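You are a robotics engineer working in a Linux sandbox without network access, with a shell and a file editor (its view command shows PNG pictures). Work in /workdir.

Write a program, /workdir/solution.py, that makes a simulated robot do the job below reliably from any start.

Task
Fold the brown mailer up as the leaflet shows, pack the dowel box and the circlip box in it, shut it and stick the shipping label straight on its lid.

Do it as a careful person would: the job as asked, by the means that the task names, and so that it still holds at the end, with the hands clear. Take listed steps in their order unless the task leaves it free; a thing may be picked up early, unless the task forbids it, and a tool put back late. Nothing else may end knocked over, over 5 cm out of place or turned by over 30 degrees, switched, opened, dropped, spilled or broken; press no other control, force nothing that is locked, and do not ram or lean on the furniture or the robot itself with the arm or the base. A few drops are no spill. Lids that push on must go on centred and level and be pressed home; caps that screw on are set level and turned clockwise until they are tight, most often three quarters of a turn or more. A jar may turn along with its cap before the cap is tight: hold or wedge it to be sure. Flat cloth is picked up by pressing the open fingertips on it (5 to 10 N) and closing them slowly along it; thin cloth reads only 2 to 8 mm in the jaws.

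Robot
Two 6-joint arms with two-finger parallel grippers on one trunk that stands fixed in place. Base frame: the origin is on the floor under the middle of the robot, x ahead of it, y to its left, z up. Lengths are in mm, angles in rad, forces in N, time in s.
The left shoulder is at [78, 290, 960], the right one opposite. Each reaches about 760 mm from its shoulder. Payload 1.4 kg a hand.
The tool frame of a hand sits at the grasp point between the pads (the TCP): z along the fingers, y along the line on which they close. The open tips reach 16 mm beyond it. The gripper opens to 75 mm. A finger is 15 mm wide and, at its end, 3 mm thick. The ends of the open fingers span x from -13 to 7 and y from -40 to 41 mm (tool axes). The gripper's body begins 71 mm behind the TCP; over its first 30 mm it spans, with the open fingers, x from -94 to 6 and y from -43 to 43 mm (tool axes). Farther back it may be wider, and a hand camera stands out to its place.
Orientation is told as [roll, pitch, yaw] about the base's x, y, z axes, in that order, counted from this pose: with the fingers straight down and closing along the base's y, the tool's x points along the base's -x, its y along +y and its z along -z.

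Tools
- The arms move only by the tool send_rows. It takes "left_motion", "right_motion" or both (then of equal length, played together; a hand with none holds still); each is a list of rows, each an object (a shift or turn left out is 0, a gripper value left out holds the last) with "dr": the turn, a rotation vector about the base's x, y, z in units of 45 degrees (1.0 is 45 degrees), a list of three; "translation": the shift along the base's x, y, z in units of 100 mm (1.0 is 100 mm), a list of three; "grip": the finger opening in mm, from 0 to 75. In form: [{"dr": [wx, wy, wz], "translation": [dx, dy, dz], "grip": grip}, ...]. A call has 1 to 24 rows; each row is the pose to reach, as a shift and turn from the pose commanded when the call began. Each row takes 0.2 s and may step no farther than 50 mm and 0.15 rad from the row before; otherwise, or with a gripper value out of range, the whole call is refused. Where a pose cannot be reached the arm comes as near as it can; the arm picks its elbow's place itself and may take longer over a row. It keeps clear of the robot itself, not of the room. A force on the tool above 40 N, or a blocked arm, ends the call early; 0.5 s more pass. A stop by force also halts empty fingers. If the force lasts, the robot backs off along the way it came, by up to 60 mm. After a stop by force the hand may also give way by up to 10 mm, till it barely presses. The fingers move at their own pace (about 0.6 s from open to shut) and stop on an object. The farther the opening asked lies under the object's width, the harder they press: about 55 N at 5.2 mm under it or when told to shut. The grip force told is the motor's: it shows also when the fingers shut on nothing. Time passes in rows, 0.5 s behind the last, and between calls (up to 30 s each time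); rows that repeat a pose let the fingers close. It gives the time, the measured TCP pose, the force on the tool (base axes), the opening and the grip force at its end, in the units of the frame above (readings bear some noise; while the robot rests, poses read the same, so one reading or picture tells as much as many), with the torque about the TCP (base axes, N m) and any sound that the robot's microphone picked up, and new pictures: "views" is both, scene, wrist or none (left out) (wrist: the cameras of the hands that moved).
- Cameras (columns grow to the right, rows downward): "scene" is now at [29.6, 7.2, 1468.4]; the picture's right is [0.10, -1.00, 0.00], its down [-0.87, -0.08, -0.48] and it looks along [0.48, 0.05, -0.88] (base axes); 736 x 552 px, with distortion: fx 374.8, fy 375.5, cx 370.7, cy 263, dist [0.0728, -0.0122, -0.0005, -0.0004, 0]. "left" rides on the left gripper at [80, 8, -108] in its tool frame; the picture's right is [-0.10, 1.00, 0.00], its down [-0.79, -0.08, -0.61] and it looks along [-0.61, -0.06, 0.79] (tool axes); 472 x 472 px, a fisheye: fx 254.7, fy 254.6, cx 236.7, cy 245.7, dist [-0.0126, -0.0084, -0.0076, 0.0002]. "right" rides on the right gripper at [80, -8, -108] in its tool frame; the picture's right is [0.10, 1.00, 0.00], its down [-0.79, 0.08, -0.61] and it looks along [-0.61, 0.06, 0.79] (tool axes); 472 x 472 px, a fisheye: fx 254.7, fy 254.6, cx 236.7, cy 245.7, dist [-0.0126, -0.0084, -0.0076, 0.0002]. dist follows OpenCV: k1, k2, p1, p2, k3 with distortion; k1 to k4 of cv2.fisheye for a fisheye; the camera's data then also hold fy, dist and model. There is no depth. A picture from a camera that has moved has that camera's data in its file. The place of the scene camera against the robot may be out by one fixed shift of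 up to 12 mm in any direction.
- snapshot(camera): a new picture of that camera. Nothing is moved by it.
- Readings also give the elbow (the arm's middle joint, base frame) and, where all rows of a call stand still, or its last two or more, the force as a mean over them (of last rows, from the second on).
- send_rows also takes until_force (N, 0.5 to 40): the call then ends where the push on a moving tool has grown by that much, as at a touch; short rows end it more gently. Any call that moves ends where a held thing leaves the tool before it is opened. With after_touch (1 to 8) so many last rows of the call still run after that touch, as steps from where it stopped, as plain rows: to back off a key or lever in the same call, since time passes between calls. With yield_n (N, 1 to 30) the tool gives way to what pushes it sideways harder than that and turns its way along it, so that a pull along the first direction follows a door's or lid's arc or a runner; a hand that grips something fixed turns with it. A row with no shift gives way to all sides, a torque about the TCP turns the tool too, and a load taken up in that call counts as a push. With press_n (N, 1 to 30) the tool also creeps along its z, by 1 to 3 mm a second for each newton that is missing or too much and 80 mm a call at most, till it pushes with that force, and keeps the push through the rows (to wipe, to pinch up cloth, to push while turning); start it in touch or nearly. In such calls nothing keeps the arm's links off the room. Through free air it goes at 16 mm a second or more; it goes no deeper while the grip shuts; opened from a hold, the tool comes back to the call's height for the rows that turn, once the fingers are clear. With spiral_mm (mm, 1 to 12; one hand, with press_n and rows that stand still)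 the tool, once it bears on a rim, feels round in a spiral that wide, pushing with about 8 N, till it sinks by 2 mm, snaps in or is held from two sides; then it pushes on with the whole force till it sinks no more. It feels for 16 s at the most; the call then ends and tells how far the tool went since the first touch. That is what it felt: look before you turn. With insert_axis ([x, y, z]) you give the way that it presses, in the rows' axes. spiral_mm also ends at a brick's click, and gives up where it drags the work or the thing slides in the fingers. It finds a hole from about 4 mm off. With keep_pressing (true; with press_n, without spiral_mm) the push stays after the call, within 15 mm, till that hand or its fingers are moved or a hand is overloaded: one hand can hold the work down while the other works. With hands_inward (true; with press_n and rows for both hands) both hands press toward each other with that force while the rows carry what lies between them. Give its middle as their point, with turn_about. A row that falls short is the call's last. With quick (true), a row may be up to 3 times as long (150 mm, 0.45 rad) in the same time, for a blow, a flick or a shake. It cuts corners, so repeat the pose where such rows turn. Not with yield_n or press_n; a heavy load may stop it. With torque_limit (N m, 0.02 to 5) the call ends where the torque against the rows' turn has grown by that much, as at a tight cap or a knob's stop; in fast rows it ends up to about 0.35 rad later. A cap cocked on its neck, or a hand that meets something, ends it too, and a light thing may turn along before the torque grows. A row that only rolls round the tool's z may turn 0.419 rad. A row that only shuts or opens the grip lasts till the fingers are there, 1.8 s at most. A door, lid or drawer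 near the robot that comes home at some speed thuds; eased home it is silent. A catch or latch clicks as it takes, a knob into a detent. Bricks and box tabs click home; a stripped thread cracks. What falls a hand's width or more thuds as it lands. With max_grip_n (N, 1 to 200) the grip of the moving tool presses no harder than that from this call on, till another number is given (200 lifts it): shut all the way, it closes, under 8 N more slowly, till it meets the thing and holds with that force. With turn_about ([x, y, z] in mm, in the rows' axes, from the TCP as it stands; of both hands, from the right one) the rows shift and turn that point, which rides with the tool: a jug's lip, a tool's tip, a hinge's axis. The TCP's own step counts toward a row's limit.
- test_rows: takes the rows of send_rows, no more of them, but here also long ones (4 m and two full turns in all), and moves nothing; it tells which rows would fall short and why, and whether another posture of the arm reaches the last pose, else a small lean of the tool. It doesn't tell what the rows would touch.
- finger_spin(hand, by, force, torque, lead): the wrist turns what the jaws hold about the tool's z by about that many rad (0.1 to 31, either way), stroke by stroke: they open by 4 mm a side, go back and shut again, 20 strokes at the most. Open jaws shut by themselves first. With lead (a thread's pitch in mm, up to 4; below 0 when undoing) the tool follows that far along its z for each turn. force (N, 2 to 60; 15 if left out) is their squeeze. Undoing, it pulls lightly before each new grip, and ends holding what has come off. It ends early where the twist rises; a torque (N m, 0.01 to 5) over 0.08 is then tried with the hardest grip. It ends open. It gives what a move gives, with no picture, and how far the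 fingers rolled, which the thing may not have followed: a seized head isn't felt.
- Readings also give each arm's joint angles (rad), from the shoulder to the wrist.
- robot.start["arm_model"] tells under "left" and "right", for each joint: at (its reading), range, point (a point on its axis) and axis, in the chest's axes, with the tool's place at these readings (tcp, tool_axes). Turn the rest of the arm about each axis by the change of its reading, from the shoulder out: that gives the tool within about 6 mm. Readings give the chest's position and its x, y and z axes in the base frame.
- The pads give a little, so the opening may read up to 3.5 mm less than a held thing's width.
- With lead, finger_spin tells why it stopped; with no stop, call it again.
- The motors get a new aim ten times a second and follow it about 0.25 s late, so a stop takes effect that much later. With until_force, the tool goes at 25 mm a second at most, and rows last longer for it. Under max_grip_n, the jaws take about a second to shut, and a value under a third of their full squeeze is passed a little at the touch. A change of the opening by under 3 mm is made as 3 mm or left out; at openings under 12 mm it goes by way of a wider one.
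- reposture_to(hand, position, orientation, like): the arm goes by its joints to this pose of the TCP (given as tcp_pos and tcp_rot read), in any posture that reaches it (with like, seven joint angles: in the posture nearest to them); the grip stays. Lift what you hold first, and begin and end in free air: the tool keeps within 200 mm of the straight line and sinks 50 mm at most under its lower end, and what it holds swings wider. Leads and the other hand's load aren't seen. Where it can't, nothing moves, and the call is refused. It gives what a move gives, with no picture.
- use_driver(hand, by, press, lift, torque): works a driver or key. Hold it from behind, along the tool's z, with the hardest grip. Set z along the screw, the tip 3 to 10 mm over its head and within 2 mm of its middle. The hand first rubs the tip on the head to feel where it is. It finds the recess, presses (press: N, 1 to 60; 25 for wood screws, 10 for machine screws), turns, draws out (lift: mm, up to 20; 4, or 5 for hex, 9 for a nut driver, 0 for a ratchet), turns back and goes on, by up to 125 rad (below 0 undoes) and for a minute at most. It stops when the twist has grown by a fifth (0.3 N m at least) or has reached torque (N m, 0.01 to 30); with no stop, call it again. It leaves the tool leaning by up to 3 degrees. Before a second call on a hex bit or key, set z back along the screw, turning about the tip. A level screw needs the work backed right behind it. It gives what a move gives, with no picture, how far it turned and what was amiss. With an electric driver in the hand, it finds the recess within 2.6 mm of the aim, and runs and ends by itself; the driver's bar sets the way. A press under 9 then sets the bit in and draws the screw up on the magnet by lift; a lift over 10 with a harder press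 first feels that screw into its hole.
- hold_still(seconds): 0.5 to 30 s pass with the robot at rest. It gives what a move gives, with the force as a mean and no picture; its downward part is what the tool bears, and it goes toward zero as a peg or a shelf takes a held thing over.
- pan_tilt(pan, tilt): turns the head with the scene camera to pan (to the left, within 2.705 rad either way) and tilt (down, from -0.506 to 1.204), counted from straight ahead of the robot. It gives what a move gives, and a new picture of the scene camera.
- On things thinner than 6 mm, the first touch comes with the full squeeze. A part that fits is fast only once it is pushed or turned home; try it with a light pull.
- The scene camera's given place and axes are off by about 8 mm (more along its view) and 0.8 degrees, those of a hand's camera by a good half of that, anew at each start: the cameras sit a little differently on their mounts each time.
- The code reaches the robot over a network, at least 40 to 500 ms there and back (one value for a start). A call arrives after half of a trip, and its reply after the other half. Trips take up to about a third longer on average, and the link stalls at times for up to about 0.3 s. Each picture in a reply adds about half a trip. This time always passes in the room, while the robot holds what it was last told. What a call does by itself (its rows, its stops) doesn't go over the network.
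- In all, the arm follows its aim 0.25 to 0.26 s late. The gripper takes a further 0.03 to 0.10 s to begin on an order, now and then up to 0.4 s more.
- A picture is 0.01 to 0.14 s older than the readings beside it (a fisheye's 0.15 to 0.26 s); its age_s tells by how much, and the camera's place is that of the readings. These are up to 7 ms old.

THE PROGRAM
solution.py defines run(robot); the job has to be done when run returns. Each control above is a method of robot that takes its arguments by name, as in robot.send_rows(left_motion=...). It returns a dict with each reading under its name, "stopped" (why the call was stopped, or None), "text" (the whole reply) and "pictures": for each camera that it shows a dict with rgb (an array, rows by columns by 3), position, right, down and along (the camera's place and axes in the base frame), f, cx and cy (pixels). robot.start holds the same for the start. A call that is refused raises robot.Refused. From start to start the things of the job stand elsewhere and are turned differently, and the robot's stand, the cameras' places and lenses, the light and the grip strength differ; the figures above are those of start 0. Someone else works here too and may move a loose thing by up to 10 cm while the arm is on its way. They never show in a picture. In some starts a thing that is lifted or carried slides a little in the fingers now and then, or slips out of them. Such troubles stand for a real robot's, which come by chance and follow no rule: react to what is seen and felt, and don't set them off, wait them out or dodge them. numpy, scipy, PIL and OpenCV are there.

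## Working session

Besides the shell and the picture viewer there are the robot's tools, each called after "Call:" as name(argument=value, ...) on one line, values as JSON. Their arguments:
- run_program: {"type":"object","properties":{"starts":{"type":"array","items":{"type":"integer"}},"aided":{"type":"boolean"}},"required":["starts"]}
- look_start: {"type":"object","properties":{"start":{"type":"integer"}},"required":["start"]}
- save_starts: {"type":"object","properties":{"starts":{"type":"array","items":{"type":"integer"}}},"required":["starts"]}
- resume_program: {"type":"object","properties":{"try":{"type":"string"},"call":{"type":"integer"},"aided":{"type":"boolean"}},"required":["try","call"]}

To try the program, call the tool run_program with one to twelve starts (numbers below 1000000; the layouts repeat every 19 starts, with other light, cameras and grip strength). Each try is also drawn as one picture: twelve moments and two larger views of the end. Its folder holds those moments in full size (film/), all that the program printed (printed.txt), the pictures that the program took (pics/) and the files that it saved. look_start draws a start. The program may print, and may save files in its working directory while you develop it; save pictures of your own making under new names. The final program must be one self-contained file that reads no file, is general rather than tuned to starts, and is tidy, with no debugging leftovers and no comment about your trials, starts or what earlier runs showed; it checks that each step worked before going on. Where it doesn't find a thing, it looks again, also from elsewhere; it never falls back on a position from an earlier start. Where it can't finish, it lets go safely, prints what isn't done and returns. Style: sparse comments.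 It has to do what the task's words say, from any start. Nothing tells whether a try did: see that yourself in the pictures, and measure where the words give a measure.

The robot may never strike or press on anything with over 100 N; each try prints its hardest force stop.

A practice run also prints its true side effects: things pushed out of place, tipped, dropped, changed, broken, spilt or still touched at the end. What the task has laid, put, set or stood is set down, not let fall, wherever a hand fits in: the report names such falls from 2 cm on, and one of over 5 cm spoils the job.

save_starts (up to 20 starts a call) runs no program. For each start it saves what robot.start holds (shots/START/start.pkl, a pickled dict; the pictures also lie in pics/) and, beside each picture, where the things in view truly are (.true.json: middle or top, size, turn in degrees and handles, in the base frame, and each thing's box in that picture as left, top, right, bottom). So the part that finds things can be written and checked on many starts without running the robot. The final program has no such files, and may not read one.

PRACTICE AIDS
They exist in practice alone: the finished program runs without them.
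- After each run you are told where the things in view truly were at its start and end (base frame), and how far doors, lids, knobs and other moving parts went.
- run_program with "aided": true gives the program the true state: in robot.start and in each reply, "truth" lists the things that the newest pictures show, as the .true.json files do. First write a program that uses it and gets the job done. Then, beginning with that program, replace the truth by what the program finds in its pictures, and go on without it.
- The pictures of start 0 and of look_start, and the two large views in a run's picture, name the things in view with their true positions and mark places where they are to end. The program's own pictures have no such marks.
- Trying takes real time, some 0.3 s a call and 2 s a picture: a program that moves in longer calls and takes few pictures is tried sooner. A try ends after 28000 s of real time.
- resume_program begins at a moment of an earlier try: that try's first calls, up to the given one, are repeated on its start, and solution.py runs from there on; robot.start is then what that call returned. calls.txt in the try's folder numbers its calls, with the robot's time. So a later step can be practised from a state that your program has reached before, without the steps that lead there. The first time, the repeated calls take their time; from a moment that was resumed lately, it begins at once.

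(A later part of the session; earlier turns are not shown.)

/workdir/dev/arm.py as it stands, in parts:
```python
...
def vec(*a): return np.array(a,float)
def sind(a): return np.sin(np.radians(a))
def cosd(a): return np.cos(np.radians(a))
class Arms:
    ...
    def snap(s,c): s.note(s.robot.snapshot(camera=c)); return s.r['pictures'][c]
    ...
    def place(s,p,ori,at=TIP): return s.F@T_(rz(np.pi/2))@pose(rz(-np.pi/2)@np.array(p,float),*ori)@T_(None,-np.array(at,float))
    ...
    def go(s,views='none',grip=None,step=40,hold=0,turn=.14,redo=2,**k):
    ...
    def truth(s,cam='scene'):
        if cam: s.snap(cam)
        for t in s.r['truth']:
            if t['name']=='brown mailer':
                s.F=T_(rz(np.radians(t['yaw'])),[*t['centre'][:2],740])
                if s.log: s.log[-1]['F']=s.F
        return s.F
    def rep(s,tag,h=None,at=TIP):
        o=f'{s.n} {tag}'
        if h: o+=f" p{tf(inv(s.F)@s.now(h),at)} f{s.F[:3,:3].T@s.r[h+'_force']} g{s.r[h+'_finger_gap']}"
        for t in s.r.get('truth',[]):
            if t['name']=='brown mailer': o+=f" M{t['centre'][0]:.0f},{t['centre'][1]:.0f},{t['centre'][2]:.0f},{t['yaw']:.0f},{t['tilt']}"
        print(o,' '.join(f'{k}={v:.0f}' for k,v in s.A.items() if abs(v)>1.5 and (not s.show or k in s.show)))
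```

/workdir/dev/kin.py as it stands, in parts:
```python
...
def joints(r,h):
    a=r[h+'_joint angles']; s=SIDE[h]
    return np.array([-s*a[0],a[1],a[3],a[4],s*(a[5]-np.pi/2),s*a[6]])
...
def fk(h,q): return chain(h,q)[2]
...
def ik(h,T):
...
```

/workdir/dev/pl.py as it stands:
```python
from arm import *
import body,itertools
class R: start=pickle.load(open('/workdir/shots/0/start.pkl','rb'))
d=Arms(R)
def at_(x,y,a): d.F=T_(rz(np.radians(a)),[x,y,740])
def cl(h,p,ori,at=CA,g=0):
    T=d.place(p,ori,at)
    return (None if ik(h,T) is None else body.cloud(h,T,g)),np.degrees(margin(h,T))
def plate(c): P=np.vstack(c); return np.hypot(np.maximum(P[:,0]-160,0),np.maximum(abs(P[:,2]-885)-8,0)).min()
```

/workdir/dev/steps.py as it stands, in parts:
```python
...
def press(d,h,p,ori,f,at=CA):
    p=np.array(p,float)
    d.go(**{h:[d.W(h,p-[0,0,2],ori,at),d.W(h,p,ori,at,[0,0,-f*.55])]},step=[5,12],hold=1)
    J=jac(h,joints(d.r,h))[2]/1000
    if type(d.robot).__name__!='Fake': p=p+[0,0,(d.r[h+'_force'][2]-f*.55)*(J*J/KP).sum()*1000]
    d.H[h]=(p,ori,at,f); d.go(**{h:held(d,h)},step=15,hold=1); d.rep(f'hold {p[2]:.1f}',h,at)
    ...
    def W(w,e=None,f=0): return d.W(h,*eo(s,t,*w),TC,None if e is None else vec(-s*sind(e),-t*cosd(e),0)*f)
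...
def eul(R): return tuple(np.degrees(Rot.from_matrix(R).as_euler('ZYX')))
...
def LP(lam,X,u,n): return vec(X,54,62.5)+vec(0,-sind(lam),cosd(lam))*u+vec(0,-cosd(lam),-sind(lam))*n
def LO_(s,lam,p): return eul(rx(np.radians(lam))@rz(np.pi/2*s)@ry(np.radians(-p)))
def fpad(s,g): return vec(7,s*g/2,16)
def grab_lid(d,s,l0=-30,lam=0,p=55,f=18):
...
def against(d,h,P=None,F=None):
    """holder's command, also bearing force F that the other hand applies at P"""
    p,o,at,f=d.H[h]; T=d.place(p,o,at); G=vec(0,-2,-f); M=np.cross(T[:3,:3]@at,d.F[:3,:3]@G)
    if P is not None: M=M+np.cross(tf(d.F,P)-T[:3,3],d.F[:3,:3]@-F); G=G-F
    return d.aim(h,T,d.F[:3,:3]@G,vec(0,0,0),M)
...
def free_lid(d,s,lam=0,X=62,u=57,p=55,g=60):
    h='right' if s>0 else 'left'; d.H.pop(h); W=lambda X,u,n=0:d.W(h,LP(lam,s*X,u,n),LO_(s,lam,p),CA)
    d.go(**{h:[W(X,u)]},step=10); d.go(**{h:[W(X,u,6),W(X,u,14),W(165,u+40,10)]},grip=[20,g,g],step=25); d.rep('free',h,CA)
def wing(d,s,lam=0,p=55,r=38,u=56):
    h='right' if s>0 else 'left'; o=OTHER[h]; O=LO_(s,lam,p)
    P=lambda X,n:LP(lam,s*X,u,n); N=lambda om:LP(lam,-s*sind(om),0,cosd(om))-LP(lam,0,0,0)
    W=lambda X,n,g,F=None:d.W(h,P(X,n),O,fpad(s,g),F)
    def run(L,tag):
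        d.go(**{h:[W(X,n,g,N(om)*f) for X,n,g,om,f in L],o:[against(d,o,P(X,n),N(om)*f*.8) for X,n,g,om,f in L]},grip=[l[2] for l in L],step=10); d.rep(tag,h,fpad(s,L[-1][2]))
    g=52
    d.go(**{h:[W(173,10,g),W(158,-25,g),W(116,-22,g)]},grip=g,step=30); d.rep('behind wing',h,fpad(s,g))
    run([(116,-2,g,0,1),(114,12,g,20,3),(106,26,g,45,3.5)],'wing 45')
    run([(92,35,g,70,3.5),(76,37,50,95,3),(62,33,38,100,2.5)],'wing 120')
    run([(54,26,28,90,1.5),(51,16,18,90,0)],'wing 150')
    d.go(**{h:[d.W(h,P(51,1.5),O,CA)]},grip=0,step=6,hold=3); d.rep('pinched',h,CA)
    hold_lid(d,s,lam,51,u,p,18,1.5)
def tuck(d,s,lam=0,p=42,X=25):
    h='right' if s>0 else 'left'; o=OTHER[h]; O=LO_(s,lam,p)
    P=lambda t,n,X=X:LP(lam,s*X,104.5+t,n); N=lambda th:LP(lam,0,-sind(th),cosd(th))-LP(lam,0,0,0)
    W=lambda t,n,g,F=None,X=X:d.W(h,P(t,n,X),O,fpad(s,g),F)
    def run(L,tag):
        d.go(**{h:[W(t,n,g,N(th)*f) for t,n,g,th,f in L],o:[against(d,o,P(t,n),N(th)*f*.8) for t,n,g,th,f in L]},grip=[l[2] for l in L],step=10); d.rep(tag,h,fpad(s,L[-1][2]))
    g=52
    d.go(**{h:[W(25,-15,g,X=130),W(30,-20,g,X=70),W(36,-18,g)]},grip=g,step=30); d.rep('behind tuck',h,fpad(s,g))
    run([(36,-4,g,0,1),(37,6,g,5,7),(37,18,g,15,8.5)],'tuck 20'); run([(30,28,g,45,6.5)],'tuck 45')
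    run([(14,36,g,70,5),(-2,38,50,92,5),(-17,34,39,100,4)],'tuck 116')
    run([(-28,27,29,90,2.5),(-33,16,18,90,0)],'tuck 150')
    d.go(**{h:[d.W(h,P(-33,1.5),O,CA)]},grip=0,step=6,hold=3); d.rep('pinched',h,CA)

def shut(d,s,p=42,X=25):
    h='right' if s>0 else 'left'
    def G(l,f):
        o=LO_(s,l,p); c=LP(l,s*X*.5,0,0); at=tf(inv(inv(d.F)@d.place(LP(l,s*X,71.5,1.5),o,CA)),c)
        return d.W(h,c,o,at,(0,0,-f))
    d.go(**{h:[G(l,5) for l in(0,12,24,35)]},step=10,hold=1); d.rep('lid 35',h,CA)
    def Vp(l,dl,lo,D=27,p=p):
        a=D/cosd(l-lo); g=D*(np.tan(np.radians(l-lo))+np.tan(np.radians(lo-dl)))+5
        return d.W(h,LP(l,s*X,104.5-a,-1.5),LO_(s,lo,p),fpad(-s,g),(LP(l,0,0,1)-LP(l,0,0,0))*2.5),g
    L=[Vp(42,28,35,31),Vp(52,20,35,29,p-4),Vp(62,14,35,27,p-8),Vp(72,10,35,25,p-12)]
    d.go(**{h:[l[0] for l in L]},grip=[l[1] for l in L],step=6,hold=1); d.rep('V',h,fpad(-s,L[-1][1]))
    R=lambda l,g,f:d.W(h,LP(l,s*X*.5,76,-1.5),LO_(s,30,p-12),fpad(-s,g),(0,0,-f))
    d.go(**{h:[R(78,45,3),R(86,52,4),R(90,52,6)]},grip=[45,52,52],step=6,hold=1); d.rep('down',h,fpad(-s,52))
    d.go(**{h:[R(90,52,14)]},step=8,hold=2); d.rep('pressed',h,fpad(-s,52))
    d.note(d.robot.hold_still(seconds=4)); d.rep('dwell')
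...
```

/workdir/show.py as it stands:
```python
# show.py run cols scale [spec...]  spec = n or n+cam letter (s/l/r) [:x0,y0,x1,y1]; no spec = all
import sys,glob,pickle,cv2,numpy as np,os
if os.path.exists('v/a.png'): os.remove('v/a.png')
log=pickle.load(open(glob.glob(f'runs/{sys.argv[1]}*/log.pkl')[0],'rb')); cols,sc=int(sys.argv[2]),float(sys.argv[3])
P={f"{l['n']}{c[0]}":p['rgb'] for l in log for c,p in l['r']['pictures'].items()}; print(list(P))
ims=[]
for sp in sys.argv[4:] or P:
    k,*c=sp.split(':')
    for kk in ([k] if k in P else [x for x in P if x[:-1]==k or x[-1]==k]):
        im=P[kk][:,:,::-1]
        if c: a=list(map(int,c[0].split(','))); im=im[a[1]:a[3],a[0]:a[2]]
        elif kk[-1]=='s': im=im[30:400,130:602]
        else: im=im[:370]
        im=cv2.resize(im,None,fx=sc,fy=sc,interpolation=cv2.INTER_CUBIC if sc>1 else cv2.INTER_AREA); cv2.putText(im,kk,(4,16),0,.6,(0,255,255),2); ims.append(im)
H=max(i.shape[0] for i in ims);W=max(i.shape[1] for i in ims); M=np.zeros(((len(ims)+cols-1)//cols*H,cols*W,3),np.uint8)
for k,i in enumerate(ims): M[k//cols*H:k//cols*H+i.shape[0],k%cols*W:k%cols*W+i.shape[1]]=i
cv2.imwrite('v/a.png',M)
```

```bash
cd /workdir
cat > /tmp/t.py <<'E'
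import sys,warnings; sys.path.insert(0,'/workdir/dev'); warnings.simplefilter('ignore')
from pl import *
from steps import *
def m(h,p,o,at=CA):
    T=d.place(p,o,at); q=ik(h,T)
    if q is None: return '  --'
    v=np.r_[np.minimum(q-LO,HI-q),q[2]-.35]; return f'{np.degrees(v.min()):3.0f}{"abcdefr"[v.argmin()]}'
def FL(s,lam,p): return eul(rx(np.radians(lam))@rz(-np.pi/2*s)@ry(np.radians(p)))
for M in ((385,0,-90),(385,0,-80),(385,0,-100),(385,40,-90),(350,0,-90),(320,0,-90)):
  at_(*M); print(M)
  h='left'; s=-1
  for p in (35,45,55,65):
    print(p,'grab',m(h,LP(-22,s*62,58,0),FL(s,-10,p)),m(h,LP(-22,s*165,105,0),FL(s,-10,p)),'wing',*[m(h,LP(0,s*X,65,n),FL(s,0,p)) for X,n in((158,-50),(116,-48),(78,12),(40,0))],'l10',*[m(h,LP(10,s*X,65,n),FL(s,10,p)) for X,n in((158,-50),(116,-48),(78,12),(40,0))],'close',*[m(h,LP(l,s*50,65,0),FL(s,l,p)) for l in(20,35,45)])
E
python /tmp/t.py
```

```text
(385, 0, -90)
35 grab  14f  30d wing  29f  22f  14f   8f l10  25f  19f  11f   6f close   4f  -2f  -7f
45 grab  13f  30d wing  32f  24f  16f   8f l10  29f  22f  13f   7f close   7f   1f  -3f
55 grab  11f  24e wing  33e  27f  16f   7f l10  32f  24f  15f   8f close   8f   4f   1f
65 grab   3f  15e wing  24e  23e  15f   3f l10  33e  27f  16f   7f close   9f   7f   4f
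(385, 0, -80)
35 grab   1f  23f wing  19f  12f   1f  -4f l10  16f   9f  -1f  -6f close  -7f -13f -18f
45 grab  -1f  26f wing  22f  13f   2f  -5f l10  19f  11f   0f  -5f close  -5f -10f -14f
55 grab  -7f  23e wing  24f  13f  -0f  -8f l10  21f  12f   1f  -6f close  -4f  -8f -11f
65 grab -21f  13e wing  23e  11f  -6f -15f l10  24f  12f  -1f  -9f close  -5f  -6f  -8f
(385, 0, -100)
35 grab  26f  10d wing  17d  23d  25f  19f l10  18d  22d  22f  17f close  15f   8f   3f
45 grab  28f   6d wing  15d  23d  29f  22f l10  18d  24d  25f  19f close  18f  12f   8f
55 grab  23e  -2d wing  10d  22d  32f  23f l10  16d  24d  29f  21f close  21f  16f  12f
65 grab  13e -20d wing   1d  17d  23e  23e l10  12d  23d  32f  23f close  23f  19f  16f
(385, 40, -90)
35 grab  21f  23d wing  29d  28f  21f  15f l10  28d  25f  18f  12f close  10f   3f  -2f
45 grab  23f  20d wing  28d  32f  24f  16f l10  29d  28f  21f  14f close  13f   7f   2f
55 grab  23e  14d wing  25d  33e  27f  17f l10  28d  32f  24f  16f close  16f  11f   7f
65 grab  13e   2d wing  19d  24e  23e  16f l10  26d  33e  27f  17f close  18f  14f  10f
(350, 0, -90)
35 grab  12f  34d wing  29f  21f  12f   6f l10  25f  18f   9f   4f close   2f  -5f -10f
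45 grab  12f  33e wing  33f  24f  14f   7f l10  29f  21f  12f   5f close   4f  -1f  -6f
55 grab  10f  24e wing  33e  27f  15f   6f l10  33f  24f  14f   6f close   7f   2f  -2f
65 grab   1f  15e wing  24e  23e  14f   1f l10  33e  27f  15f   5f close   7f   5f   1f
(320, 0, -90)
35 grab  11f  35f wing  29f  21f  11f   4f l10  25f  17f   7f   1f close  -1f  -8f -13f
45 grab  11f  34e wing  33f  24f  13f   5f l10  29f  20f  10f   3f close   2f  -4f  -9f
55 grab   8f  24e wing  33e  26f  14f   4f l10  33f  24f  12f   4f close   5f  -0f  -5f
65 grab  -1f  15e wing  24e  23e  13f  -1f l10  33e  26f  13f   3f close   6f   2f  -1f
```

```bash
cd /workdir; python - <<'E'
s=open('dev/steps.py').read()
s=s.replace("def LO_(s,lam,p): return eul(rx(np.radians(lam))@rz(np.pi/2*s)@ry(np.radians(-p)))","FLIP={1:1,-1:1}\ndef LO_(s,lam,p): return eul(rx(np.radians(lam))@rz(np.pi/2*s*FLIP[s])@ry(np.radians(-p*FLIP[s])))")
s=s.replace("def fpad(s,g): return vec(7,s*g/2,16)","def fpad(s,g,k=1): return vec(7,k*s*FLIP[s]*g/2,16)")
a=s.index("    run([(14,36,g,70,5)")
s=s[:a]+'''    run([(14,36,g,70,5),(-2,38,50,92,5),(-17,34,39,100,4)],'tuck 116')
    run([(-21,30,33,100,3)],'tuck 125')
def backstop(d,X=5):
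    h='left'; o=LO_(-1,-12,35); p=vec(X,62,0)
    d.go(**{h:[d.W(h,(-150,95,130),o,CA),d.W(h,p+[-20,22,60],o,CA),d.W(h,p+[0,3,12],o,CA)]},grip=0,step=30); press(d,h,p,o,10)
def shut(d,s,p=42,X=15):
    h='right' if s>0 else 'left'
    def Vp(l,lo,b,p,V=57):
        dl=l-V; a=b*cosd(lo-dl)/cosd(l-lo); g=b*sind(lo-dl)+a*sind(l-lo)+4
        F=(LP(l,0,0,1)-LP(l,0,0,0))*np.interp(l,(0,40),(2,4))+vec(0,cosd(dl),sind(dl))*4
        return d.W(h,LP(l,s*X,104.5-a,-1.5),LO_(s,lo,p),fpad(s,g,-1),F),g
    for L in([Vp(10,4,36,p),Vp(22,10,35,p-3),Vp(35,17,34,p-6)],[Vp(46,24,32,p-9),Vp(55,29,30,p-12)],[Vp(63,33,29,p-12),Vp(72,35,27,p-12)]):
        d.go(**{h:[l[0] for l in L]},grip=[l[1] for l in L],step=7,hold=1); d.rep('V',h,fpad(s,L[-1][1],-1))
    R=lambda l,g,f:d.W(h,LP(l,s*X*.5,76,-1.5),LO_(s,30,p-12),fpad(s,g,-1),(0,0,-f))
    d.go(**{h:[R(78,45,3),R(86,52,4),R(90,52,6)]},grip=[45,52,52],step=6,hold=1); d.rep('down',h,fpad(s,52,-1))
    d.go(**{h:[R(90,52,14)]},step=8,hold=2); d.rep('pressed',h,fpad(s,52,-1))
    d.go(**{h:[R(90,52,0),R(60,52,0),R(35,52,0)]},step=10,hold=1); d.rep('lifted',h,fpad(s,52,-1))
'''
s=s.replace("run([(36,-4,g,0,1),(37,6,g,5,7),(37,18,g,15,8.5)],'tuck 20'); run([(30,28,g,45,6.5)],'tuck 45')","run([(36,-4,g,0,1),(37,8,g,10,5.5),(35,20,g,25,6),(28,28,g,45,5.5)],'tuck 45')")
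s=s.replace("def tuck(d,s,lam=0,p=42,X=25)","def tuck(d,s,lam=0,p=42,X=15)")
open('dev/steps.py','w').write(s)
E
cat > solution.py <<'E'
import sys; sys.path.insert(0,'/workdir/dev')
from steps import *
@wrap
def run(d):
    d.truth(None); d.show='lid tf rlw llw'.split()
    free_lid(d,-1); FLIP[-1]=-1
    d.go(left=[d.W('left',(-200,20,190),(y,0,0),CA) for y in(-60,0,40)]+[d.W('left',LP(0,-185,85,0),LO_(-1,0,50),CA)])
    d.truth(None); wing(d,-1,p=50,u=66); d.snap('scene')
    if d.r['left_finger_gap']<1 and d.r['time_s']>300: return
    free_lid(d,1,X=51); d.truth(None); tuck(d,1); d.snap('scene')
    free_lid(d,-1,X=51,u=66,p=50); FLIP[-1]=1
    d.go(left=[d.W('left',(-200,20,190),(y,0,0),CA) for y in(40,0,-60)])
    d.truth(None); backstop(d); shut(d,1); d.snap('scene')
E
python dev/dry.py 075 158
```

```text
restored 0.0 158 /workdir/runs/075_start0/cmd.pkl
clamp left 1.46
clamp left 1.47
clamp left 1.45
clamp left 1.32
clamp left 1.19
clamp left 1.09
clamp left 1.11
clamp left 1.2
DRY call 180: hands gap 1 body height 22 plate 99
DRY call 181: hands gap 7 body height 8 plate 99
DRY call 182: hands gap 12 body height 10 plate 99
DRY call 183: hands gap 3 body height 120 plate 99
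DRY call 184: hands gap 7 body height 86 plate 99
DRY call 188: hands gap 2 body height 40 plate 99
real 9
dry ok 189 calls 55 s
```

```bash
cd /workdir; V=1 python dev/dry.py 075 158 | cut -c1-60 | tail -32
```

```text
166 wing 150 p[-51.   38.1 128.5] f[0. 0. 0.] g18.0 M388,-6,
167 pinched p[-51.   52.6 128.5] f[0. 0. 0.] g0.0 M388,-6,74
clamp left 1.46
168 lid held p[-30.6  54.1  62.5] f[0. 0. 0.] g0.0 M388,-6,7
171 free p[165.   44.1 159.5] f[0. 0. 0.] g60.0 M388,-6,741,
172 behind tuck p[ 15.   72.1 203. ] f[0. 0. 0.] g52.0 M388,
clamp left 1.47
clamp left 1.45
clamp left 1.32
clamp left 1.19
173 tuck 45 p[ 15.   26.1 195. ] f[0. 0. 0.] g52.0 M388,-6,7
clamp left 1.09
clamp left 1.11
174 tuck 116 p[ 15.   20.1 150. ] f[0. 0. 0.] g39.0 M388,-6,
clamp left 1.2
175 tuck 125 p[ 15.   24.1 146. ] f[0. 0. 0.] g33.0 M388,-6,
178 free p[-165.    44.1  168.5] f[0. 0. 0.] g60.0 M388,-6,7
DRY call 180: hands gap 1 body height 22 plate 99
DRY call 181: hands gap 7 body height 8 plate 99
DRY call 182: hands gap 12 body height 10 plate 99
182 hold 0.0 p[ 5.  62.1  0. ] f[0. 0. 0.] g0.0 M388,-6,741,
DRY call 183: hands gap 3 body height 120 plate 99
183 V p[ 15.   11.3 126.2] f[0. 0. 0.] g33.982234306352254 M
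DRY call 184: hands gap 7 body height 86 plate 99
184 V p[ 15.   -7.2 107.3] f[0. 0. 0.] g31.993195039465224 M
185 V p[ 15.  -14.6  86.5] f[0. 0. 0.] g32.35349173640618 M3
186 down p[  7.5 -21.9  64.1] f[0. 0. 0.] g52.0 M388,-6,741,
187 pressed p[  7.5 -21.9  64.1] f[0. 0. 0.] g52.0 M388,-6,7
DRY call 188: hands gap 2 body height 40 plate 99
188 lifted p[  7.5  11.7 125.7] f[0. 0. 0.] g52.0 M388,-6,74
real 10
dry ok 189 calls 55 s
```

```bash
cd /workdir; sed -i 's/hold_lid(d,s,lam,51,u,p,18,1.5)/hold_lid(d,s,lam,51,u,p,18 if FLIP[s]>0 else 12,1.5)/; s/+vec(0,cosd(dl),sind(dl))\*4/+vec(0,cosd(dl),sind(dl))*3/' dev/steps.py; sed -i 's/backstop(d); //; s/for y in(40,0,-60)/for y in(40,)/; s/(-200,20,190),(y,0,0),CA) for y in(40,)/(-240,20,190),(y,0,0),CA) for y in(60,)/' solution.py; python dev/dry.py 075 158
```

```text
restored 0.0 158 /workdir/runs/075_start0/cmd.pkl
real 10
dry ok 186 calls 46 s
```

Call:
resume_program(try="075_start0", call=158, aided=true)

```text
start 0: the program ran to its end; ended at 445 s after 28 calls; force stops 0; side effects: none; picture: runs/077_start0/film.png
truly, at the start (base frame, mm): brown mailer middle [323.0, 43.0, 741.0], turned -91.0 degrees; dowel box middle [564.0, -256.0, 748.0], turned -102.0 degrees; brown mailer inside top [327.0, 42.0, 743.0], turned -91.0 degrees; circlip box middle [464.0, -216.0, 749.0], turned -3.0 degrees; shipping label middle [511.0, 326.0, 815.0], turned -60.0 degrees; brown mailer left outer wall middle [325.0, 162.0, 741.0], turned to -0.0 degrees (shut 90.0, open 0.0); brown mailer left wall top middle [326.0, 195.0, 741.0], turned to 0.0 degrees (shut 90.0, open 0.0); brown mailer left front ear middle [242.0, 153.0, 741.0], turned to -0.0 degrees (shut 90.0, open 0.0);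 brown mailer left inner wall middle [326.0, 229.0, 741.0], turned to 0.0 degrees (shut 90.0, open 0.0); brown mailer left back ear middle [408.0, 150.0, 741.0], turned to 0.0 degrees (shut 90.0, open 0.0); brown mailer front wall middle [239.0, 44.0, 741.0], turned to 0.0 degrees (shut 90.0, open 0.0); brown mailer back wall middle [408.0, 41.0, 741.0], turned to -0.0 degrees (shut 90.0, open 0.0); brown mailer left lid wing middle [493.0, 139.0, 741.0], turned to 0.0 degrees (shut 90.0, open 0.0); brown mailer lid middle [491.0, 40.0, 741.0], turned to -0.0 degrees (shut 90.0, open 0.0); brown mailer right front ear middle [238.0, -65.0, 741.0], turned to -0.0 degrees (shut 90.0, open 0.0); brown mailer right outer wall middle [321.0, -76.0, 741.0], turned to -0.0 degrees (shut 90.0, open 0.0)
truly, at the end (base frame, mm): brown mailer middle [251.0, 22.0, 741.0], turned -118.0 degrees; brown mailer inside top [255.0, 20.0, 743.0], turned -118.0 degrees; circlip box middle [464.0, -216.0, 749.0], turned -3.0 degrees; shipping label middle [511.0, 326.0, 815.0], turned -60.0 degrees; brown mailer lid middle [295.0, -2.0, 855.0], turned to 2.7 degrees (shut 90.0, open 0.0); brown mailer tuck flap middle [285.0, 4.0, 933.0], turned to 14.0 degrees (shut 90.0, open 0.0); brown mailer left lid wing middle [310.0, 72.0, 854.0], turned to 103.1 degrees (shut 90.0, open 0.0); brown mailer back wall middle [298.0, -3.0, 772.0], turned to 91.1 degrees (shut 90.0, open 0.0); brown mailer right lid wing middle [242.0, -55.0, 854.0], turned to 103.0 degrees (shut 90.0, open 0.0); brown mailer left wall top middle [291.0, 97.0, 803.0], turned to 80.0 degrees (shut 90.0, open 0.0); brown mailer left inner wall middle [290.0, 93.0, 774.0], turned to 99.2 degrees (shut 90.0, open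 0.0); brown mailer right back ear middle [237.0, -67.0, 770.0], turned to 89.5 degrees (shut 90.0, open 0.0); brown mailer left outer wall middle [293.0, 100.0, 772.0], turned to 89.6 degrees (shut 90.0, open 0.0); brown mailer right wall top middle [211.0, -54.0, 803.0], turned to 80.0 degrees (shut 90.0, open 0.0); brown mailer right inner wall middle [213.0, -50.0, 774.0], turned to 99.2 degrees (shut 90.0, open 0.0); brown mailer right outer wall middle [210.0, -56.0, 772.0], turned to 89.6 degrees (shut 90.0, open 0.0)
truly, parts that move: brown mailer left outer wall turns from 90 (shut) to 0 (open) degrees: -0 at the start, -0 to 89.6 on the way, 89.6 at the end; brown mailer left wall top turns from 90 (shut) to 0 (open) degrees: 0 at the start, 0 to 80 on the way, 80 at the end; brown mailer left front ear turns from 90 (shut) to 0 (open) degrees: -0 at the start, -0 to 89.5 on the way, 89.5 at the end; brown mailer left inner wall turns from 90 (shut) to 0 (open) degrees: 0 at the start, 0 to 99.3 on the way, 99.2 at the end; brown mailer left back ear turns from 90 (shut) to 0 (open) degrees: 0 at the start, 0 to 89.5 on the way, 89.5 at the end; brown mailer front wall turns from 90 (shut) to 0 (open) degrees: 0 at the start, 0 to 91.3 on the way, 89.9 at the end; brown mailer back wall turns from 90 (shut) to 0 (open) degrees: -0 at the start, -0 to 91.3 on the way, 91.1 at the end; brown mailer left lid wing turns from 90 (shut) to 0 (open) degrees: 0 at the start, -1.2 to 172 on the way, 103.1 at the end
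restored 0.0 158 /workdir/runs/075_start0/cmd.pkl
160 free p[-163.4   42.8  160. ] f[-0.8  0.1  0.3] g60.2 M386,-6,742,-94,0 rlw=172
163 behind wing p[-117.6   75.   124.8] f[-1.3  1.7 -0.6] g52.3 M386,-5,742,-94,0 rlw=172
164 wing 45 p[-102.7   26.3  126. ] f[-1.   2.1  0.4] g52.1 M388,-4,742,-95,0 rlw=172 llw=52
165 wing 120 p[-59.7  20.2 130. ] f[-1.1  2.4 -0.6] g37.7 M388,-4,742,-95,0 rlw=172 llw=116
166 wing 150 p[-56.3  37.8 129.3] f[-2.4 -3.2  0. ] g17.8 M387,-4,742,-95,0 rlw=172 llw=144
167 pinched p[-56.7  51.5 129.1] f[-3.8 -1.   0.1] g4.3 M386,-4,742,-94,0 rlw=172 llw=172
168 lid held p[-39.5  52.6  58. ] f[-4.5  1.3 13.4] g4.3 M386,-4,742,-94,0 rlw=172 llw=172
171 free p[164.6  41.8 157.1] f[ 1.1  1.2 -1. ] g60.5 M388,-6,741,-92,0 rlw=104 llw=172
172 behind tuck p[ 16.9  70.3 203.4] f[ 1.3 -3.4 -1.5] g52.6 M388,-6,741,-92,0 rlw=104 llw=172
173 tuck 45 p[ 17.8  39.5 197.1] f[1.1 5.1 4.3] g52.1 M390,-8,741,-91,0 rlw=104 llw=172 tf=22
174 tuck 116 p[ 13.5  49.7 169. ] f[-0.2  1.9  5.3] g38.4 M390,-9,741,-90,0 rlw=104 llw=172 lid=2 tf=30
175 tuck 125 p[ 12.6  51.  165. ] f[0.7 2.7 7.2] g33.1 M390,-9,741,-90,0 rlw=104 llw=172 lid=2 tf=30
178 free p[-163.4   41.8  168.2] f[ 0.5 -1.9  0.2] g60.0 M392,-8,741,-91,0 rlw=104 llw=104 lid=10 tf=18
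180 V p[ 22.9   4.2 110.5] f[-0.5  2.3 -0.2] g33.6 M318,-3,741,-106,0 rlw=103 llw=103 lid=7 tf=14
181 V p[23.3 -8.3 94.5] f[-0.8  0.2  0.6] g33.6 M304,1,741,-108,0 rlw=103 llw=103 lid=6 tf=14
182 V p[23.3 -7.7 78. ] f[ 0.3 -0.1 -1.5] g33.6 M300,2,741,-110,0 rlw=103 llw=103 lid=6 tf=14
183 down p[ 24.3 -37.   40. ] f[0.4 0.8 1. ] g52.3 M261,17,741,-116,0 rlw=103 llw=103 lid=4 tf=14
184 pressed p[ 48.2 -60.2   6.9] f[ 0.2 -0.2  0.7] g52.3 M251,21,741,-118,0 rlw=103 llw=103 lid=3 tf=14
185 lifted p[  7.3  11.5 123.8] f[ 0.2 -0.3 -0.7] g52.3 M251,22,741,-118,0 rlw=103 llw=103 lid=3 tf=14
real 156
```

```bash
cd /workdir; python - <<'E'
s=open('dev/steps.py').read()
s=s.replace("run([(36,-4,g,0,1),(37,8,g,10,5.5),(35,20,g,25,6),(28,28,g,45,5.5)],'tuck 45')","run([(40,-4,g,0,1),(41,6,g,5,7),(39,15,g,20,9),(30,28,g,42,9)],'tuck 45')")
s=s.replace("run([(14,36,g,70,5),(-2,38,50,92,5),(-17,34,39,100,4)],'tuck 116')","run([(15,37,g,65,8.5),(-1,40,52,88,8)],'tuck 90'); run([(-17,35,41,98,7)],'tuck 116')")
s=s.replace("run([(-21,30,33,100,3)],'tuck 125')","run([(-22,31,34,100,5)],'tuck 125')")
s=s.replace("against(d,o,P(t,n),N(th)*f*.8)","against(d,o,P(t,n),N(th)*f*.55)")
open('dev/steps.py','w').write(s)
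E
cat > solution.py <<'E'
import sys; sys.path.insert(0,'/workdir/dev')
from steps import *
@wrap
def run(d):
    d.truth(None); d.show='lid tf rlw llw'.split(); FLIP[-1]=-1
    tuck(d,1); d.snap('scene')
    if d.A.get('tf',99)<90: return
    free_lid(d,-1,X=51,u=66,p=50); d.go(left=[d.W('left',(-240,20,190),(60,0,0),CA)])
    d.truth(None); shut(d,1); d.snap('scene')
E
python dev/dry.py 077 171
```

```text
restored 0.0 171 /workdir/runs/077_start0/cmd.pkl
real 6
dry ok 187 calls 24 s
```

Call:
resume_program(try="077_start0", call=171, aided=true)

```text
start 0: the program ran to its end; ended at 446 s after 16 calls; force stops 0; side effects: none; picture: runs/078_start0/film.png
truly, at the start (base frame, mm): brown mailer middle [323.0, 43.0, 741.0], turned -91.0 degrees; dowel box middle [564.0, -256.0, 748.0], turned -102.0 degrees; brown mailer inside top [327.0, 42.0, 743.0], turned -91.0 degrees; circlip box middle [464.0, -216.0, 749.0], turned -3.0 degrees; shipping label middle [511.0, 326.0, 815.0], turned -60.0 degrees; brown mailer left outer wall middle [325.0, 162.0, 741.0], turned to -0.0 degrees (shut 90.0, open 0.0); brown mailer left wall top middle [326.0, 195.0, 741.0], turned to 0.0 degrees (shut 90.0, open 0.0); brown mailer left front ear middle [242.0, 153.0, 741.0], turned to -0.0 degrees (shut 90.0, open 0.0); brown mailer left inner wall middle [326.0, 229.0, 741.0], turned to 0.0 degrees (shut 90.0, open 0.0); brown mailer left back ear middle [408.0, 150.0, 741.0], turned to 0.0 degrees (shut 90.0, open 0.0); brown mailer front wall middle [239.0, 44.0, 741.0], turned to 0.0 degrees (shut 90.0, open 0.0); brown mailer back wall middle [408.0, 41.0, 741.0], turned to -0.0 degrees (shut 90.0, open 0.0); brown mailer left lid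 wing middle [493.0, 139.0, 741.0], turned to 0.0 degrees (shut 90.0, open 0.0); brown mailer lid middle [491.0, 40.0, 741.0], turned to -0.0 degrees (shut 90.0, open 0.0); brown mailer right front ear middle [238.0, -65.0, 741.0], turned to -0.0 degrees (shut 90.0, open 0.0); brown mailer right outer wall middle [321.0, -76.0, 741.0], turned to -0.0 degrees (shut 90.0, open 0.0)
truly, at the end (base frame, mm): brown mailer middle [406.0, -14.0, 741.0], turned -88.0 degrees; dowel box middle [564.0, -256.0, 748.0], turned -102.0 degrees; circlip box middle [464.0, -216.0, 749.0], turned -3.0 degrees; shipping label middle [511.0, 326.0, 815.0], turned -60.0 degrees; brown mailer tuck flap middle [349.0, -16.0, 859.0], turned to 50.5 degrees (shut 90.0, open 0.0); brown mailer lid middle [417.0, -13.0, 834.0], turned to 51.8 degrees (shut 90.0, open 0.0); brown mailer right lid wing middle [406.0, -86.0, 817.0], turned to 103.2 degrees (shut 90.0, open 0.0); brown mailer left lid wing middle [401.0, 58.0, 817.0], turned to 103.2 degrees (shut 90.0, open 0.0); brown mailer front wall middle [353.0, -16.0, 772.0], turned to 90.9 degrees (shut 90.0, open 0.0); brown mailer right wall top middle [409.0, -99.0, 803.0], turned to 80.0 degrees (shut 90.0, open 0.0); brown mailer left wall top middle [403.0, 71.0, 803.0], turned to 80.0 degrees (shut 90.0, open 0.0); brown mailer right inner wall middle [409.0, -95.0, 774.0], turned to 99.2 degrees (shut 90.0, open 0.0); brown mailer right front ear middle [379.0, -100.0, 770.0], turned to 89.5 degrees (shut 90.0, open 0.0); brown mailer right outer wall middle [409.0, -102.0, 772.0], turned to 89.6 degrees (shut 90.0, open 0.0); brown mailer back wall middle [460.0, -12.0, 772.0], turned to 91.2 degrees (shut 90.0, open 0.0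); brown mailer left inner wall middle [404.0, 68.0, 774.0], turned to 99.2 degrees (shut 90.0, open 0.0)
truly, parts that move: brown mailer left outer wall turns from 90 (shut) to 0 (open) degrees: -0 at the start, -0 to 89.6 on the way, 89.6 at the end; brown mailer left wall top turns from 90 (shut) to 0 (open) degrees: 0 at the start, 0 to 80 on the way, 80 at the end; brown mailer left front ear turns from 90 (shut) to 0 (open) degrees: -0 at the start, -0 to 89.5 on the way, 89.5 at the end; brown mailer left inner wall turns from 90 (shut) to 0 (open) degrees: 0 at the start, 0 to 99.2 on the way, 99.2 at the end; brown mailer left back ear turns from 90 (shut) to 0 (open) degrees: 0 at the start, 0 to 0 on the way, 0 at the end; brown mailer front wall turns from 90 (shut) to 0 (open) degrees: 0 at the start, 0 to 90.9 on the way, 90.9 at the end; brown mailer back wall turns from 90 (shut) to 0 (open) degrees: -0 at the start, -0 to 91.3 on the way, 91.2 at the end; brown mailer left lid wing turns from 90 (shut) to 0 (open) degrees: 0 at the start, 0 to 172 on the way, 103.2 at the end
restored 0.0 171 /workdir/runs/077_start0/cmd.pkl
172 behind tuck p[ 16.9  70.7 202.9] f[ 0.2 -2.2 -0.9] g52.6 M388,-6,741,-92,0 llw=172 rlw=104
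173 tuck 45 p[ 18.9   6.2 181. ] f[-0.7  2.1  2.7] g52.3 M390,-8,741,-91,0 llw=172 tf=72 rlw=104
174 tuck 90 p[ 20.8   3.3 166.1] f[ 3.2 -1.4 10.6] g52.3 M390,-9,742,-90,0 llw=172 tf=90 lid=-2 rlw=104
175 tuck 116 p[ 20.   16.7 163.8] f[ 3.7 -3.3 12.6] g41.0 M390,-10,742,-90,0 llw=172 tf=94 lid=-2 rlw=104
176 tuck 125 p[ 19.5  23.9 163. ] f[ 5.  -1.9 11.2] g34.1 M391,-10,742,-89,0 llw=172 tf=96 lid=-2 rlw=104
179 free p[-162.9   43.3  171.2] f[ 0.6  2.  -0.8] g60.0 M391,-10,742,-89,0 llw=104 tf=106 lid=-10 rlw=104
181 V p[  8.4  10.  134.2] f[-0.8 -0.1  3.6] g34.3 M392,-8,741,-88,0 llw=103 tf=94 lid=31 rlw=103
182 V p[ 13.5  -9.3 107.7] f[-0.8  0.   2.1] g31.7 M398,-12,741,-89,0 llw=103 tf=75 lid=56 rlw=103
183 V p[16.4 -9.2 87.8] f[-0.6 -0.4  2. ] g31.4 M404,-14,741,-88,0 llw=103 tf=66 lid=71 rlw=103
184 down p[  7.4 -15.1  67.2] f[ 0.1 -0.   5. ] g51.6 M406,-14,741,-88,0 llw=103 tf=53 lid=85 rlw=103
185 pressed p[ 10.2 -17.3  62.6] f[ 0.   0.9 11.2] g51.6 M406,-14,741,-88,0 llw=103 tf=45 lid=86 rlw=103
186 lifted p[  7.7   9.7 123.4] f[-0.8 -0.3 -0.9] g51.6 M406,-14,741,-88,0 llw=103 tf=50 lid=52 rlw=103
real 79
```

```bash
cd /workdir; python show.py 078 2 2.4 s:270,90,520,360; python - <<'E'
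import pickle,glob,numpy as np,sys
sys.path.insert(0,'dev')
from arm import *
c=pickle.load(open(glob.glob(f'runs/078*/cmd.pkl')[0],'rb'))
for k,cmd,n,F,H in c:
    r={'right_joint angles':k[7:14]}; q=joints(r,'right'); qc=ik('right',cmd['right'])
    print(n,tf(inv(F)@fk('right',q),CA),tf(inv(F)@cmd['right'],CA),np.degrees(qc-q), np.degrees(q))
E
```

```text
['177s', '187s']
172 [ 21.2  97.7 206.6] [ 19.4  99.1 206.7] [ 0.2  0.5 -1.   0.3 -0.4 -0.4] [22.3 39.5 60.4 60.3 41.4 58. ]
173 [ 22.2  32.9 182.1] [ 28.3   2.5 171.1] [ 0.8  0.7  1.1  5.2  0.9 -0.7] [25.8 30.  80.2 53.2 40.5 53.8]
174 [ 24.1  30.  167.7] [ 36.2  29.1 135.4] [-0.1  2.4  2.3 -1.6 -3.1  0.7] [26.2 27.3 87.8 45.7 39.3 53.6]
175 [ 23.5  38.  166.1] [ 34.7  37.1 125. ] [ 0.1  3.5  2.5 -2.4 -3.4  0.7] [25.7 26.6 89.8 41.8 39.4 53.7]
176 [ 23.1  41.8 165.4] [ 30.1  39.4 127.9] [ 0.3  3.5  1.9 -2.  -2.5  0.6] [25.5 26.4 90.5 40.1 39.5 53.5]
177 [ 23.1  41.8 165.4] [ 30.1  39.4 127.9] [ 0.3  3.5  1.9 -2.  -2.5  0.6] [25.5 26.4 90.5 40.1 39.5 53.5]
178 [ 22.7  44.1 165.7] [ 30.1  39.4 127.9] [ 0.3  3.5  1.9 -1.5 -2.3  0.6] [25.5 26.4 90.5 39.6 39.3 53.5]
179 [ 21.3  55.7 163.7] [ 30.1  39.4 127.9] [ 0.3  3.   1.9  1.1 -0.9  0.4] [25.5 26.9 90.5 37.  37.9 53.7]
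180 [ 20.7  52.6 162.8] [ 28.   34.9 127.9] [ 0.5  2.9  1.9  1.4 -0.9  0.4] [25.4 27.  90.6 36.8 37.9 53.7]
181 [ 12.4  -6.1 137.3] [ 26.3 -15.1 114. ] [-0.1  1.5  0.8  2.7 -3.4  0.1] [ 24.2  20.8 112.4  18.3  52.6  53.2]
182 [ 17.4 -24.7 110.7] [ 27.2 -26.2  96. ] [-0.5  1.   0.6  0.6 -2.2 -0.1] [ 23.3  20.7 122.8   5.   55.8  50.8]
183 [ 20.7 -25.1  89.9] [ 27.  -26.3  78. ] [-0.3  1.   0.2  0.7 -1.7 -0.1] [ 21.3  24.1 129.8 -11.5  60.1  47.7]
184 [ 11.4 -41.1  68.1] [ 27.2 -65.9  40.6] [ 0.1  1.8  1.4  4.5 -2.3 -1. ] [ 25.4  25.1 131.7 -13.5  54.5  46.8]
185 [ 13.8 -43.4  63.7] [ 50.3 -93.5  11.1] [ 0.1  3.8  2.5  9.3 -5.6 -2. ] [ 25.4  25.3 132.2 -13.5  53.9  46.7]
186 [ 11.9 -15.5 126.6] [ 11.7 -13.4 128.8] [-0.2  0.  -0.3 -0.1  0.4 -0.1] [ 23.4  20.3 119.5   7.5  56.2  49.8]
187 [ 11.9 -15.5 126.6] [ 11.7 -13.4 128.8] [-0.2  0.  -0.3 -0.1  0.4 -0.1] [ 23.4  20.3 119.5   7.5  56.2  49.8]
```

View /workdir/v/a.png

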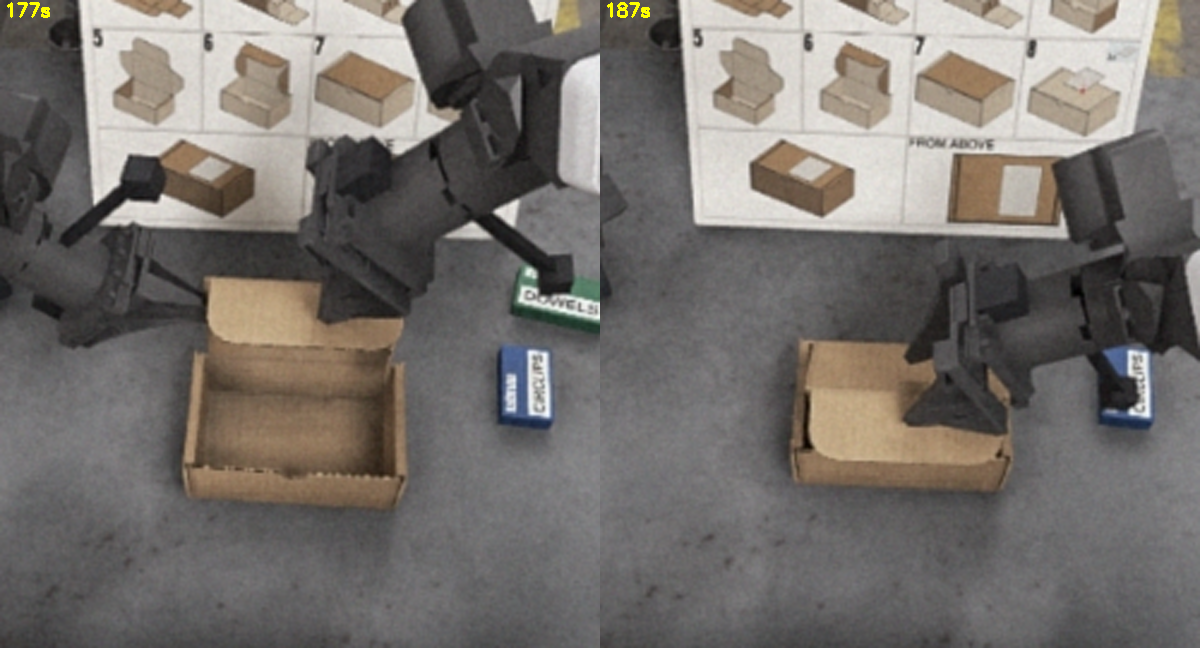

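```bash
cd /workdir; python - <<'E'
s=open('dev/steps.py').read()
s=s.replace("eul(rx(np.radians(lam))@rz(np.pi/2*s*FLIP[s])","eul(ry(np.radians(-lam))@rz(np.pi/2*s*FLIP[s])")
a=s.index("    g=52\n    d.go(**{h:[W(25,-15"); b=s.index("def backstop")
s=s[:a]+'''    g=68
    d.go(**{h:[W(25,-15,g,X=130),W(30,-20,g,X=70),W(36,-18,g)]},grip=g,step=30); d.rep('behind tuck',h,fpad(s,g))
    run([(40,-4,g,0,1),(41,6,g,5,7),(39,15,g,20,8.5),(30,25,g,45,7.5)],'tuck 45')
    run([(14,33,g,75,7.5),(-2,36,g,92,7.5),(-17,35,g,95,7.5)],'tuck 116')
    run([(-20,33,50,95,7),(-22,31,35,95,6)],'tuck 125')
'''+s[b:]
s=s.replace("R=lambda l,g,f:d.W(h,LP(l,s*X*.5,76,-1.5),LO_(s,30,p-12)","R=lambda l,g,f:d.W(h,LP(l,s*X*.5,80,-1.5),LO_(s,np.interp(l,(72,88),(30,0)) if f else 0,p-12)")
open('dev/steps.py','w').write(s)
E
python dev/dry.py 077 171; sed -i 's/^def FL.*/def FL(s,lam,p): return eul(ry(np.radians(-lam))@rz(-np.pi\/2*s)@ry(np.radians(p)))/' /tmp/t.py; cat >> /tmp/t.py <<'E'
for M in ((385,0,-90),(385,30,-98),(320,30,-98)):
  at_(*M); print(M)
  for p in (20,30,42,55):
    print(p,'Lgrab',m('left',LP(-22,-62,58,0),LO_(-1,-10,p)),m('left',LP(-22,-165,105,0),LO_(-1,-10,p)),'close',*[m('right',LP(l,15,76,10),LO_(1,lo,p)) for l,lo in((22,10),(46,24),(72,35),(72,50),(90,0))])
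E
python /tmp/t.py | tail -15
```

```text
restored 0.0 171 /workdir/runs/077_start0/cmd.pkl
real 4
dry ok 186 calls 24 s
(385, 0, -90)
20 Lgrab  12d   1d close  48d  60c  46c  37c  55d
30 Lgrab  22d   5d close  59d  52c  38c  29c  65e
42 Lgrab  33d  10d close  58e  43c  30c  22c  54e
55 Lgrab  33e  12d close  45e  36c  25c  15d  42e
(385, 30, -98)
20 Lgrab   5d   -- close  48d  68d  58c  50c  55d
30 Lgrab  12d -15d close  61d  58c  47c  40c  69d
42 Lgrab  18d -14d close  64c  47c  37c  31c  57c
55 Lgrab  22d -18d close  52c  37c  29c  17d  46c
(320, 30, -98)
20 Lgrab  21d   6d close  53d  60c  51c  46c  62d
30 Lgrab  26d   7d close  63c  49c  40c  35c  56c
42 Lgrab  31d   6d close  51c  37c  28c  24c  44c
55 Lgrab  32e   2d close  39c  26c  19c  11d  32c
```

Call:
resume_program(try="077_start0", call=171, aided=true)

```text
start 0: the program ran to its end; ended at 447 s after 16 calls; force stops 0; side effects: none; picture: runs/079_start0/film.png
truly, at the start (base frame, mm): brown mailer middle [323.0, 43.0, 741.0], turned -91.0 degrees; dowel box middle [564.0, -256.0, 748.0], turned -102.0 degrees; brown mailer inside top [327.0, 42.0, 743.0], turned -91.0 degrees; circlip box middle [464.0, -216.0, 749.0], turned -3.0 degrees; shipping label middle [511.0, 326.0, 815.0], turned -60.0 degrees; brown mailer left outer wall middle [325.0, 162.0, 741.0], turned to -0.0 degrees (shut 90.0, open 0.0); brown mailer left wall top middle [326.0, 195.0, 741.0], turned to 0.0 degrees (shut 90.0, open 0.0); brown mailer left front ear middle [242.0, 153.0, 741.0], turned to -0.0 degrees (shut 90.0, open 0.0); brown mailer left inner wall middle [326.0, 229.0, 741.0], turned to 0.0 degrees (shut 90.0, open 0.0); brown mailer left back ear middle [408.0, 150.0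, 741.0], turned to 0.0 degrees (shut 90.0, open 0.0); brown mailer front wall middle [239.0, 44.0, 741.0], turned to 0.0 degrees (shut 90.0, open 0.0); brown mailer back wall middle [408.0, 41.0, 741.0], turned to -0.0 degrees (shut 90.0, open 0.0); brown mailer left lid wing middle [493.0, 139.0, 741.0], turned to 0.0 degrees (shut 90.0, open 0.0); brown mailer lid middle [491.0, 40.0, 741.0], turned to -0.0 degrees (shut 90.0, open 0.0); brown mailer right front ear middle [238.0, -65.0, 741.0], turned to -0.0 degrees (shut 90.0, open 0.0); brown mailer right outer wall middle [321.0, -76.0, 741.0], turned to -0.0 degrees (shut 90.0, open 0.0)
truly, at the end (base frame, mm): brown mailer middle [408.0, -9.0, 741.0], turned -94.0 degrees; dowel box middle [564.0, -256.0, 748.0], turned -102.0 degrees; brown mailer inside top [412.0, -9.0, 743.0], turned -94.0 degrees; circlip box middle [464.0, -216.0, 749.0], turned -3.0 degrees; shipping label middle [511.0, 326.0, 815.0], turned -60.0 degrees; brown mailer tuck flap middle [352.0, -5.0, 857.0], turned to 55.5 degrees (shut 90.0, open 0.0); brown mailer lid middle [419.0, -10.0, 834.0], turned to 51.6 degrees (shut 90.0, open 0.0); brown mailer right lid wing middle [401.0, -81.0, 817.0], turned to 103.2 degrees (shut 90.0, open 0.0); brown mailer left lid wing middle [410.0, 63.0, 817.0], turned to 103.2 degrees (shut 90.0, open 0.0); brown mailer right wall top middle [403.0, -94.0, 803.0], turned to 79.9 degrees (shut 90.0, open 0.0); brown mailer front wall middle [355.0, -6.0, 772.0], turned to 90.9 degrees (shut 90.0, open 0.0); brown mailer left wall top middle [414.0, 76.0, 803.0], turned to 80.1 degrees (shut 90.0, open 0.0); brown mailer right inner wall middle [403.0, -90.0, 774.0], turned to 99.3 degrees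 (shut 90.0, open 0.0); brown mailer right outer wall middle [403.0, -97.0, 772.0], turned to 89.6 degrees (shut 90.0, open 0.0); brown mailer back wall middle [462.0, -12.0, 772.0], turned to 91.2 degrees (shut 90.0, open 0.0); brown mailer left inner wall middle [414.0, 72.0, 774.0], turned to 99.2 degrees (shut 90.0, open 0.0)
truly, parts that move: brown mailer left outer wall turns from 90 (shut) to 0 (open) degrees: -0 at the start, -0 to 89.6 on the way, 89.6 at the end; brown mailer left wall top turns from 90 (shut) to 0 (open) degrees: 0 at the start, 0 to 80.1 on the way, 80.1 at the end; brown mailer left front ear turns from 90 (shut) to 0 (open) degrees: -0 at the start, -0 to 89.5 on the way, 89.5 at the end; brown mailer left inner wall turns from 90 (shut) to 0 (open) degrees: 0 at the start, 0 to 99.2 on the way, 99.2 at the end; brown mailer left back ear turns from 90 (shut) to 0 (open) degrees: 0 at the start, 0 to 0 on the way, 0 at the end; brown mailer front wall turns from 90 (shut) to 0 (open) degrees: 0 at the start, 0 to 91.3 on the way, 90.9 at the end; brown mailer back wall turns from 90 (shut) to 0 (open) degrees: -0 at the start, -0 to 91.3 on the way, 91.2 at the end; brown mailer left lid wing turns from 90 (shut) to 0 (open) degrees: 0 at the start, 0 to 172 on the way, 103.2 at the end
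restored 0.0 171 /workdir/runs/077_start0/cmd.pkl
172 behind tuck p[ 16.6  72.1 203.5] f[ 0.2 -2.3 -1. ] g68.4 M388,-6,741,-92,0 llw=172 rlw=104
173 tuck 45 p[ 19.   24.5 189.3] f[0.7 2.8 3.9] g68.2 M390,-8,741,-91,0 llw=172 tf=48 rlw=104
174 tuck 116 p[ 21.7  12.8 145.1] f[ 1.7 -2.2  6.8] g68.6 M390,-9,742,-90,0 llw=172 tf=116 rlw=104
175 tuck 125 p[ 17.3  20.  147.7] f[ 1.4 -1.5  6.7] g34.8 M395,-10,741,-89,0 llw=172 tf=115 lid=3 rlw=103
178 free p[-163.5   42.7  169.6] f[ 0.2 -0.4  0.2] g60.0 M400,-11,745,-90,3 llw=107 tf=115 lid=13 rlw=103
180 !! stopped in row 11 (right hand): the held thing left the tool; the commanded pose is now the measured one
181 V p[ 14.8   6.2 121.3] f[-0.1 -0.3  2.2] g33.8 M414,-10,741,-90,0 llw=103 tf=100 lid=45 rlw=103
182 V p[ 15.2  -8.4 104.3] f[ 0.3 -0.2  1.5] g32.2 M414,-10,741,-90,0 llw=103 tf=96 lid=61 rlw=103
183 V p[ 16.2 -13.8  85.1] f[ 0.6 -0.4  1.6] g32.2 M418,-12,741,-90,0 llw=103 tf=86 lid=75 rlw=103
184 down p[ 12.2 -24.6  68. ] f[ 2.9 -1.3  6.7] g52.3 M408,-11,741,-94,0 llw=103 tf=53 lid=86 rlw=103
185 pressed p[ 13.4 -25.7  65. ] f[ 1.4 -1.9 14.4] g52.3 M408,-11,741,-94,0 llw=103 tf=46 lid=86 rlw=103
186 lifted p[  6.8   7.7 129.3] f[ 0.5 -0.4 -0.4] g52.3 M408,-9,741,-94,0 llw=103 tf=56 lid=52 rlw=103
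real 89
```

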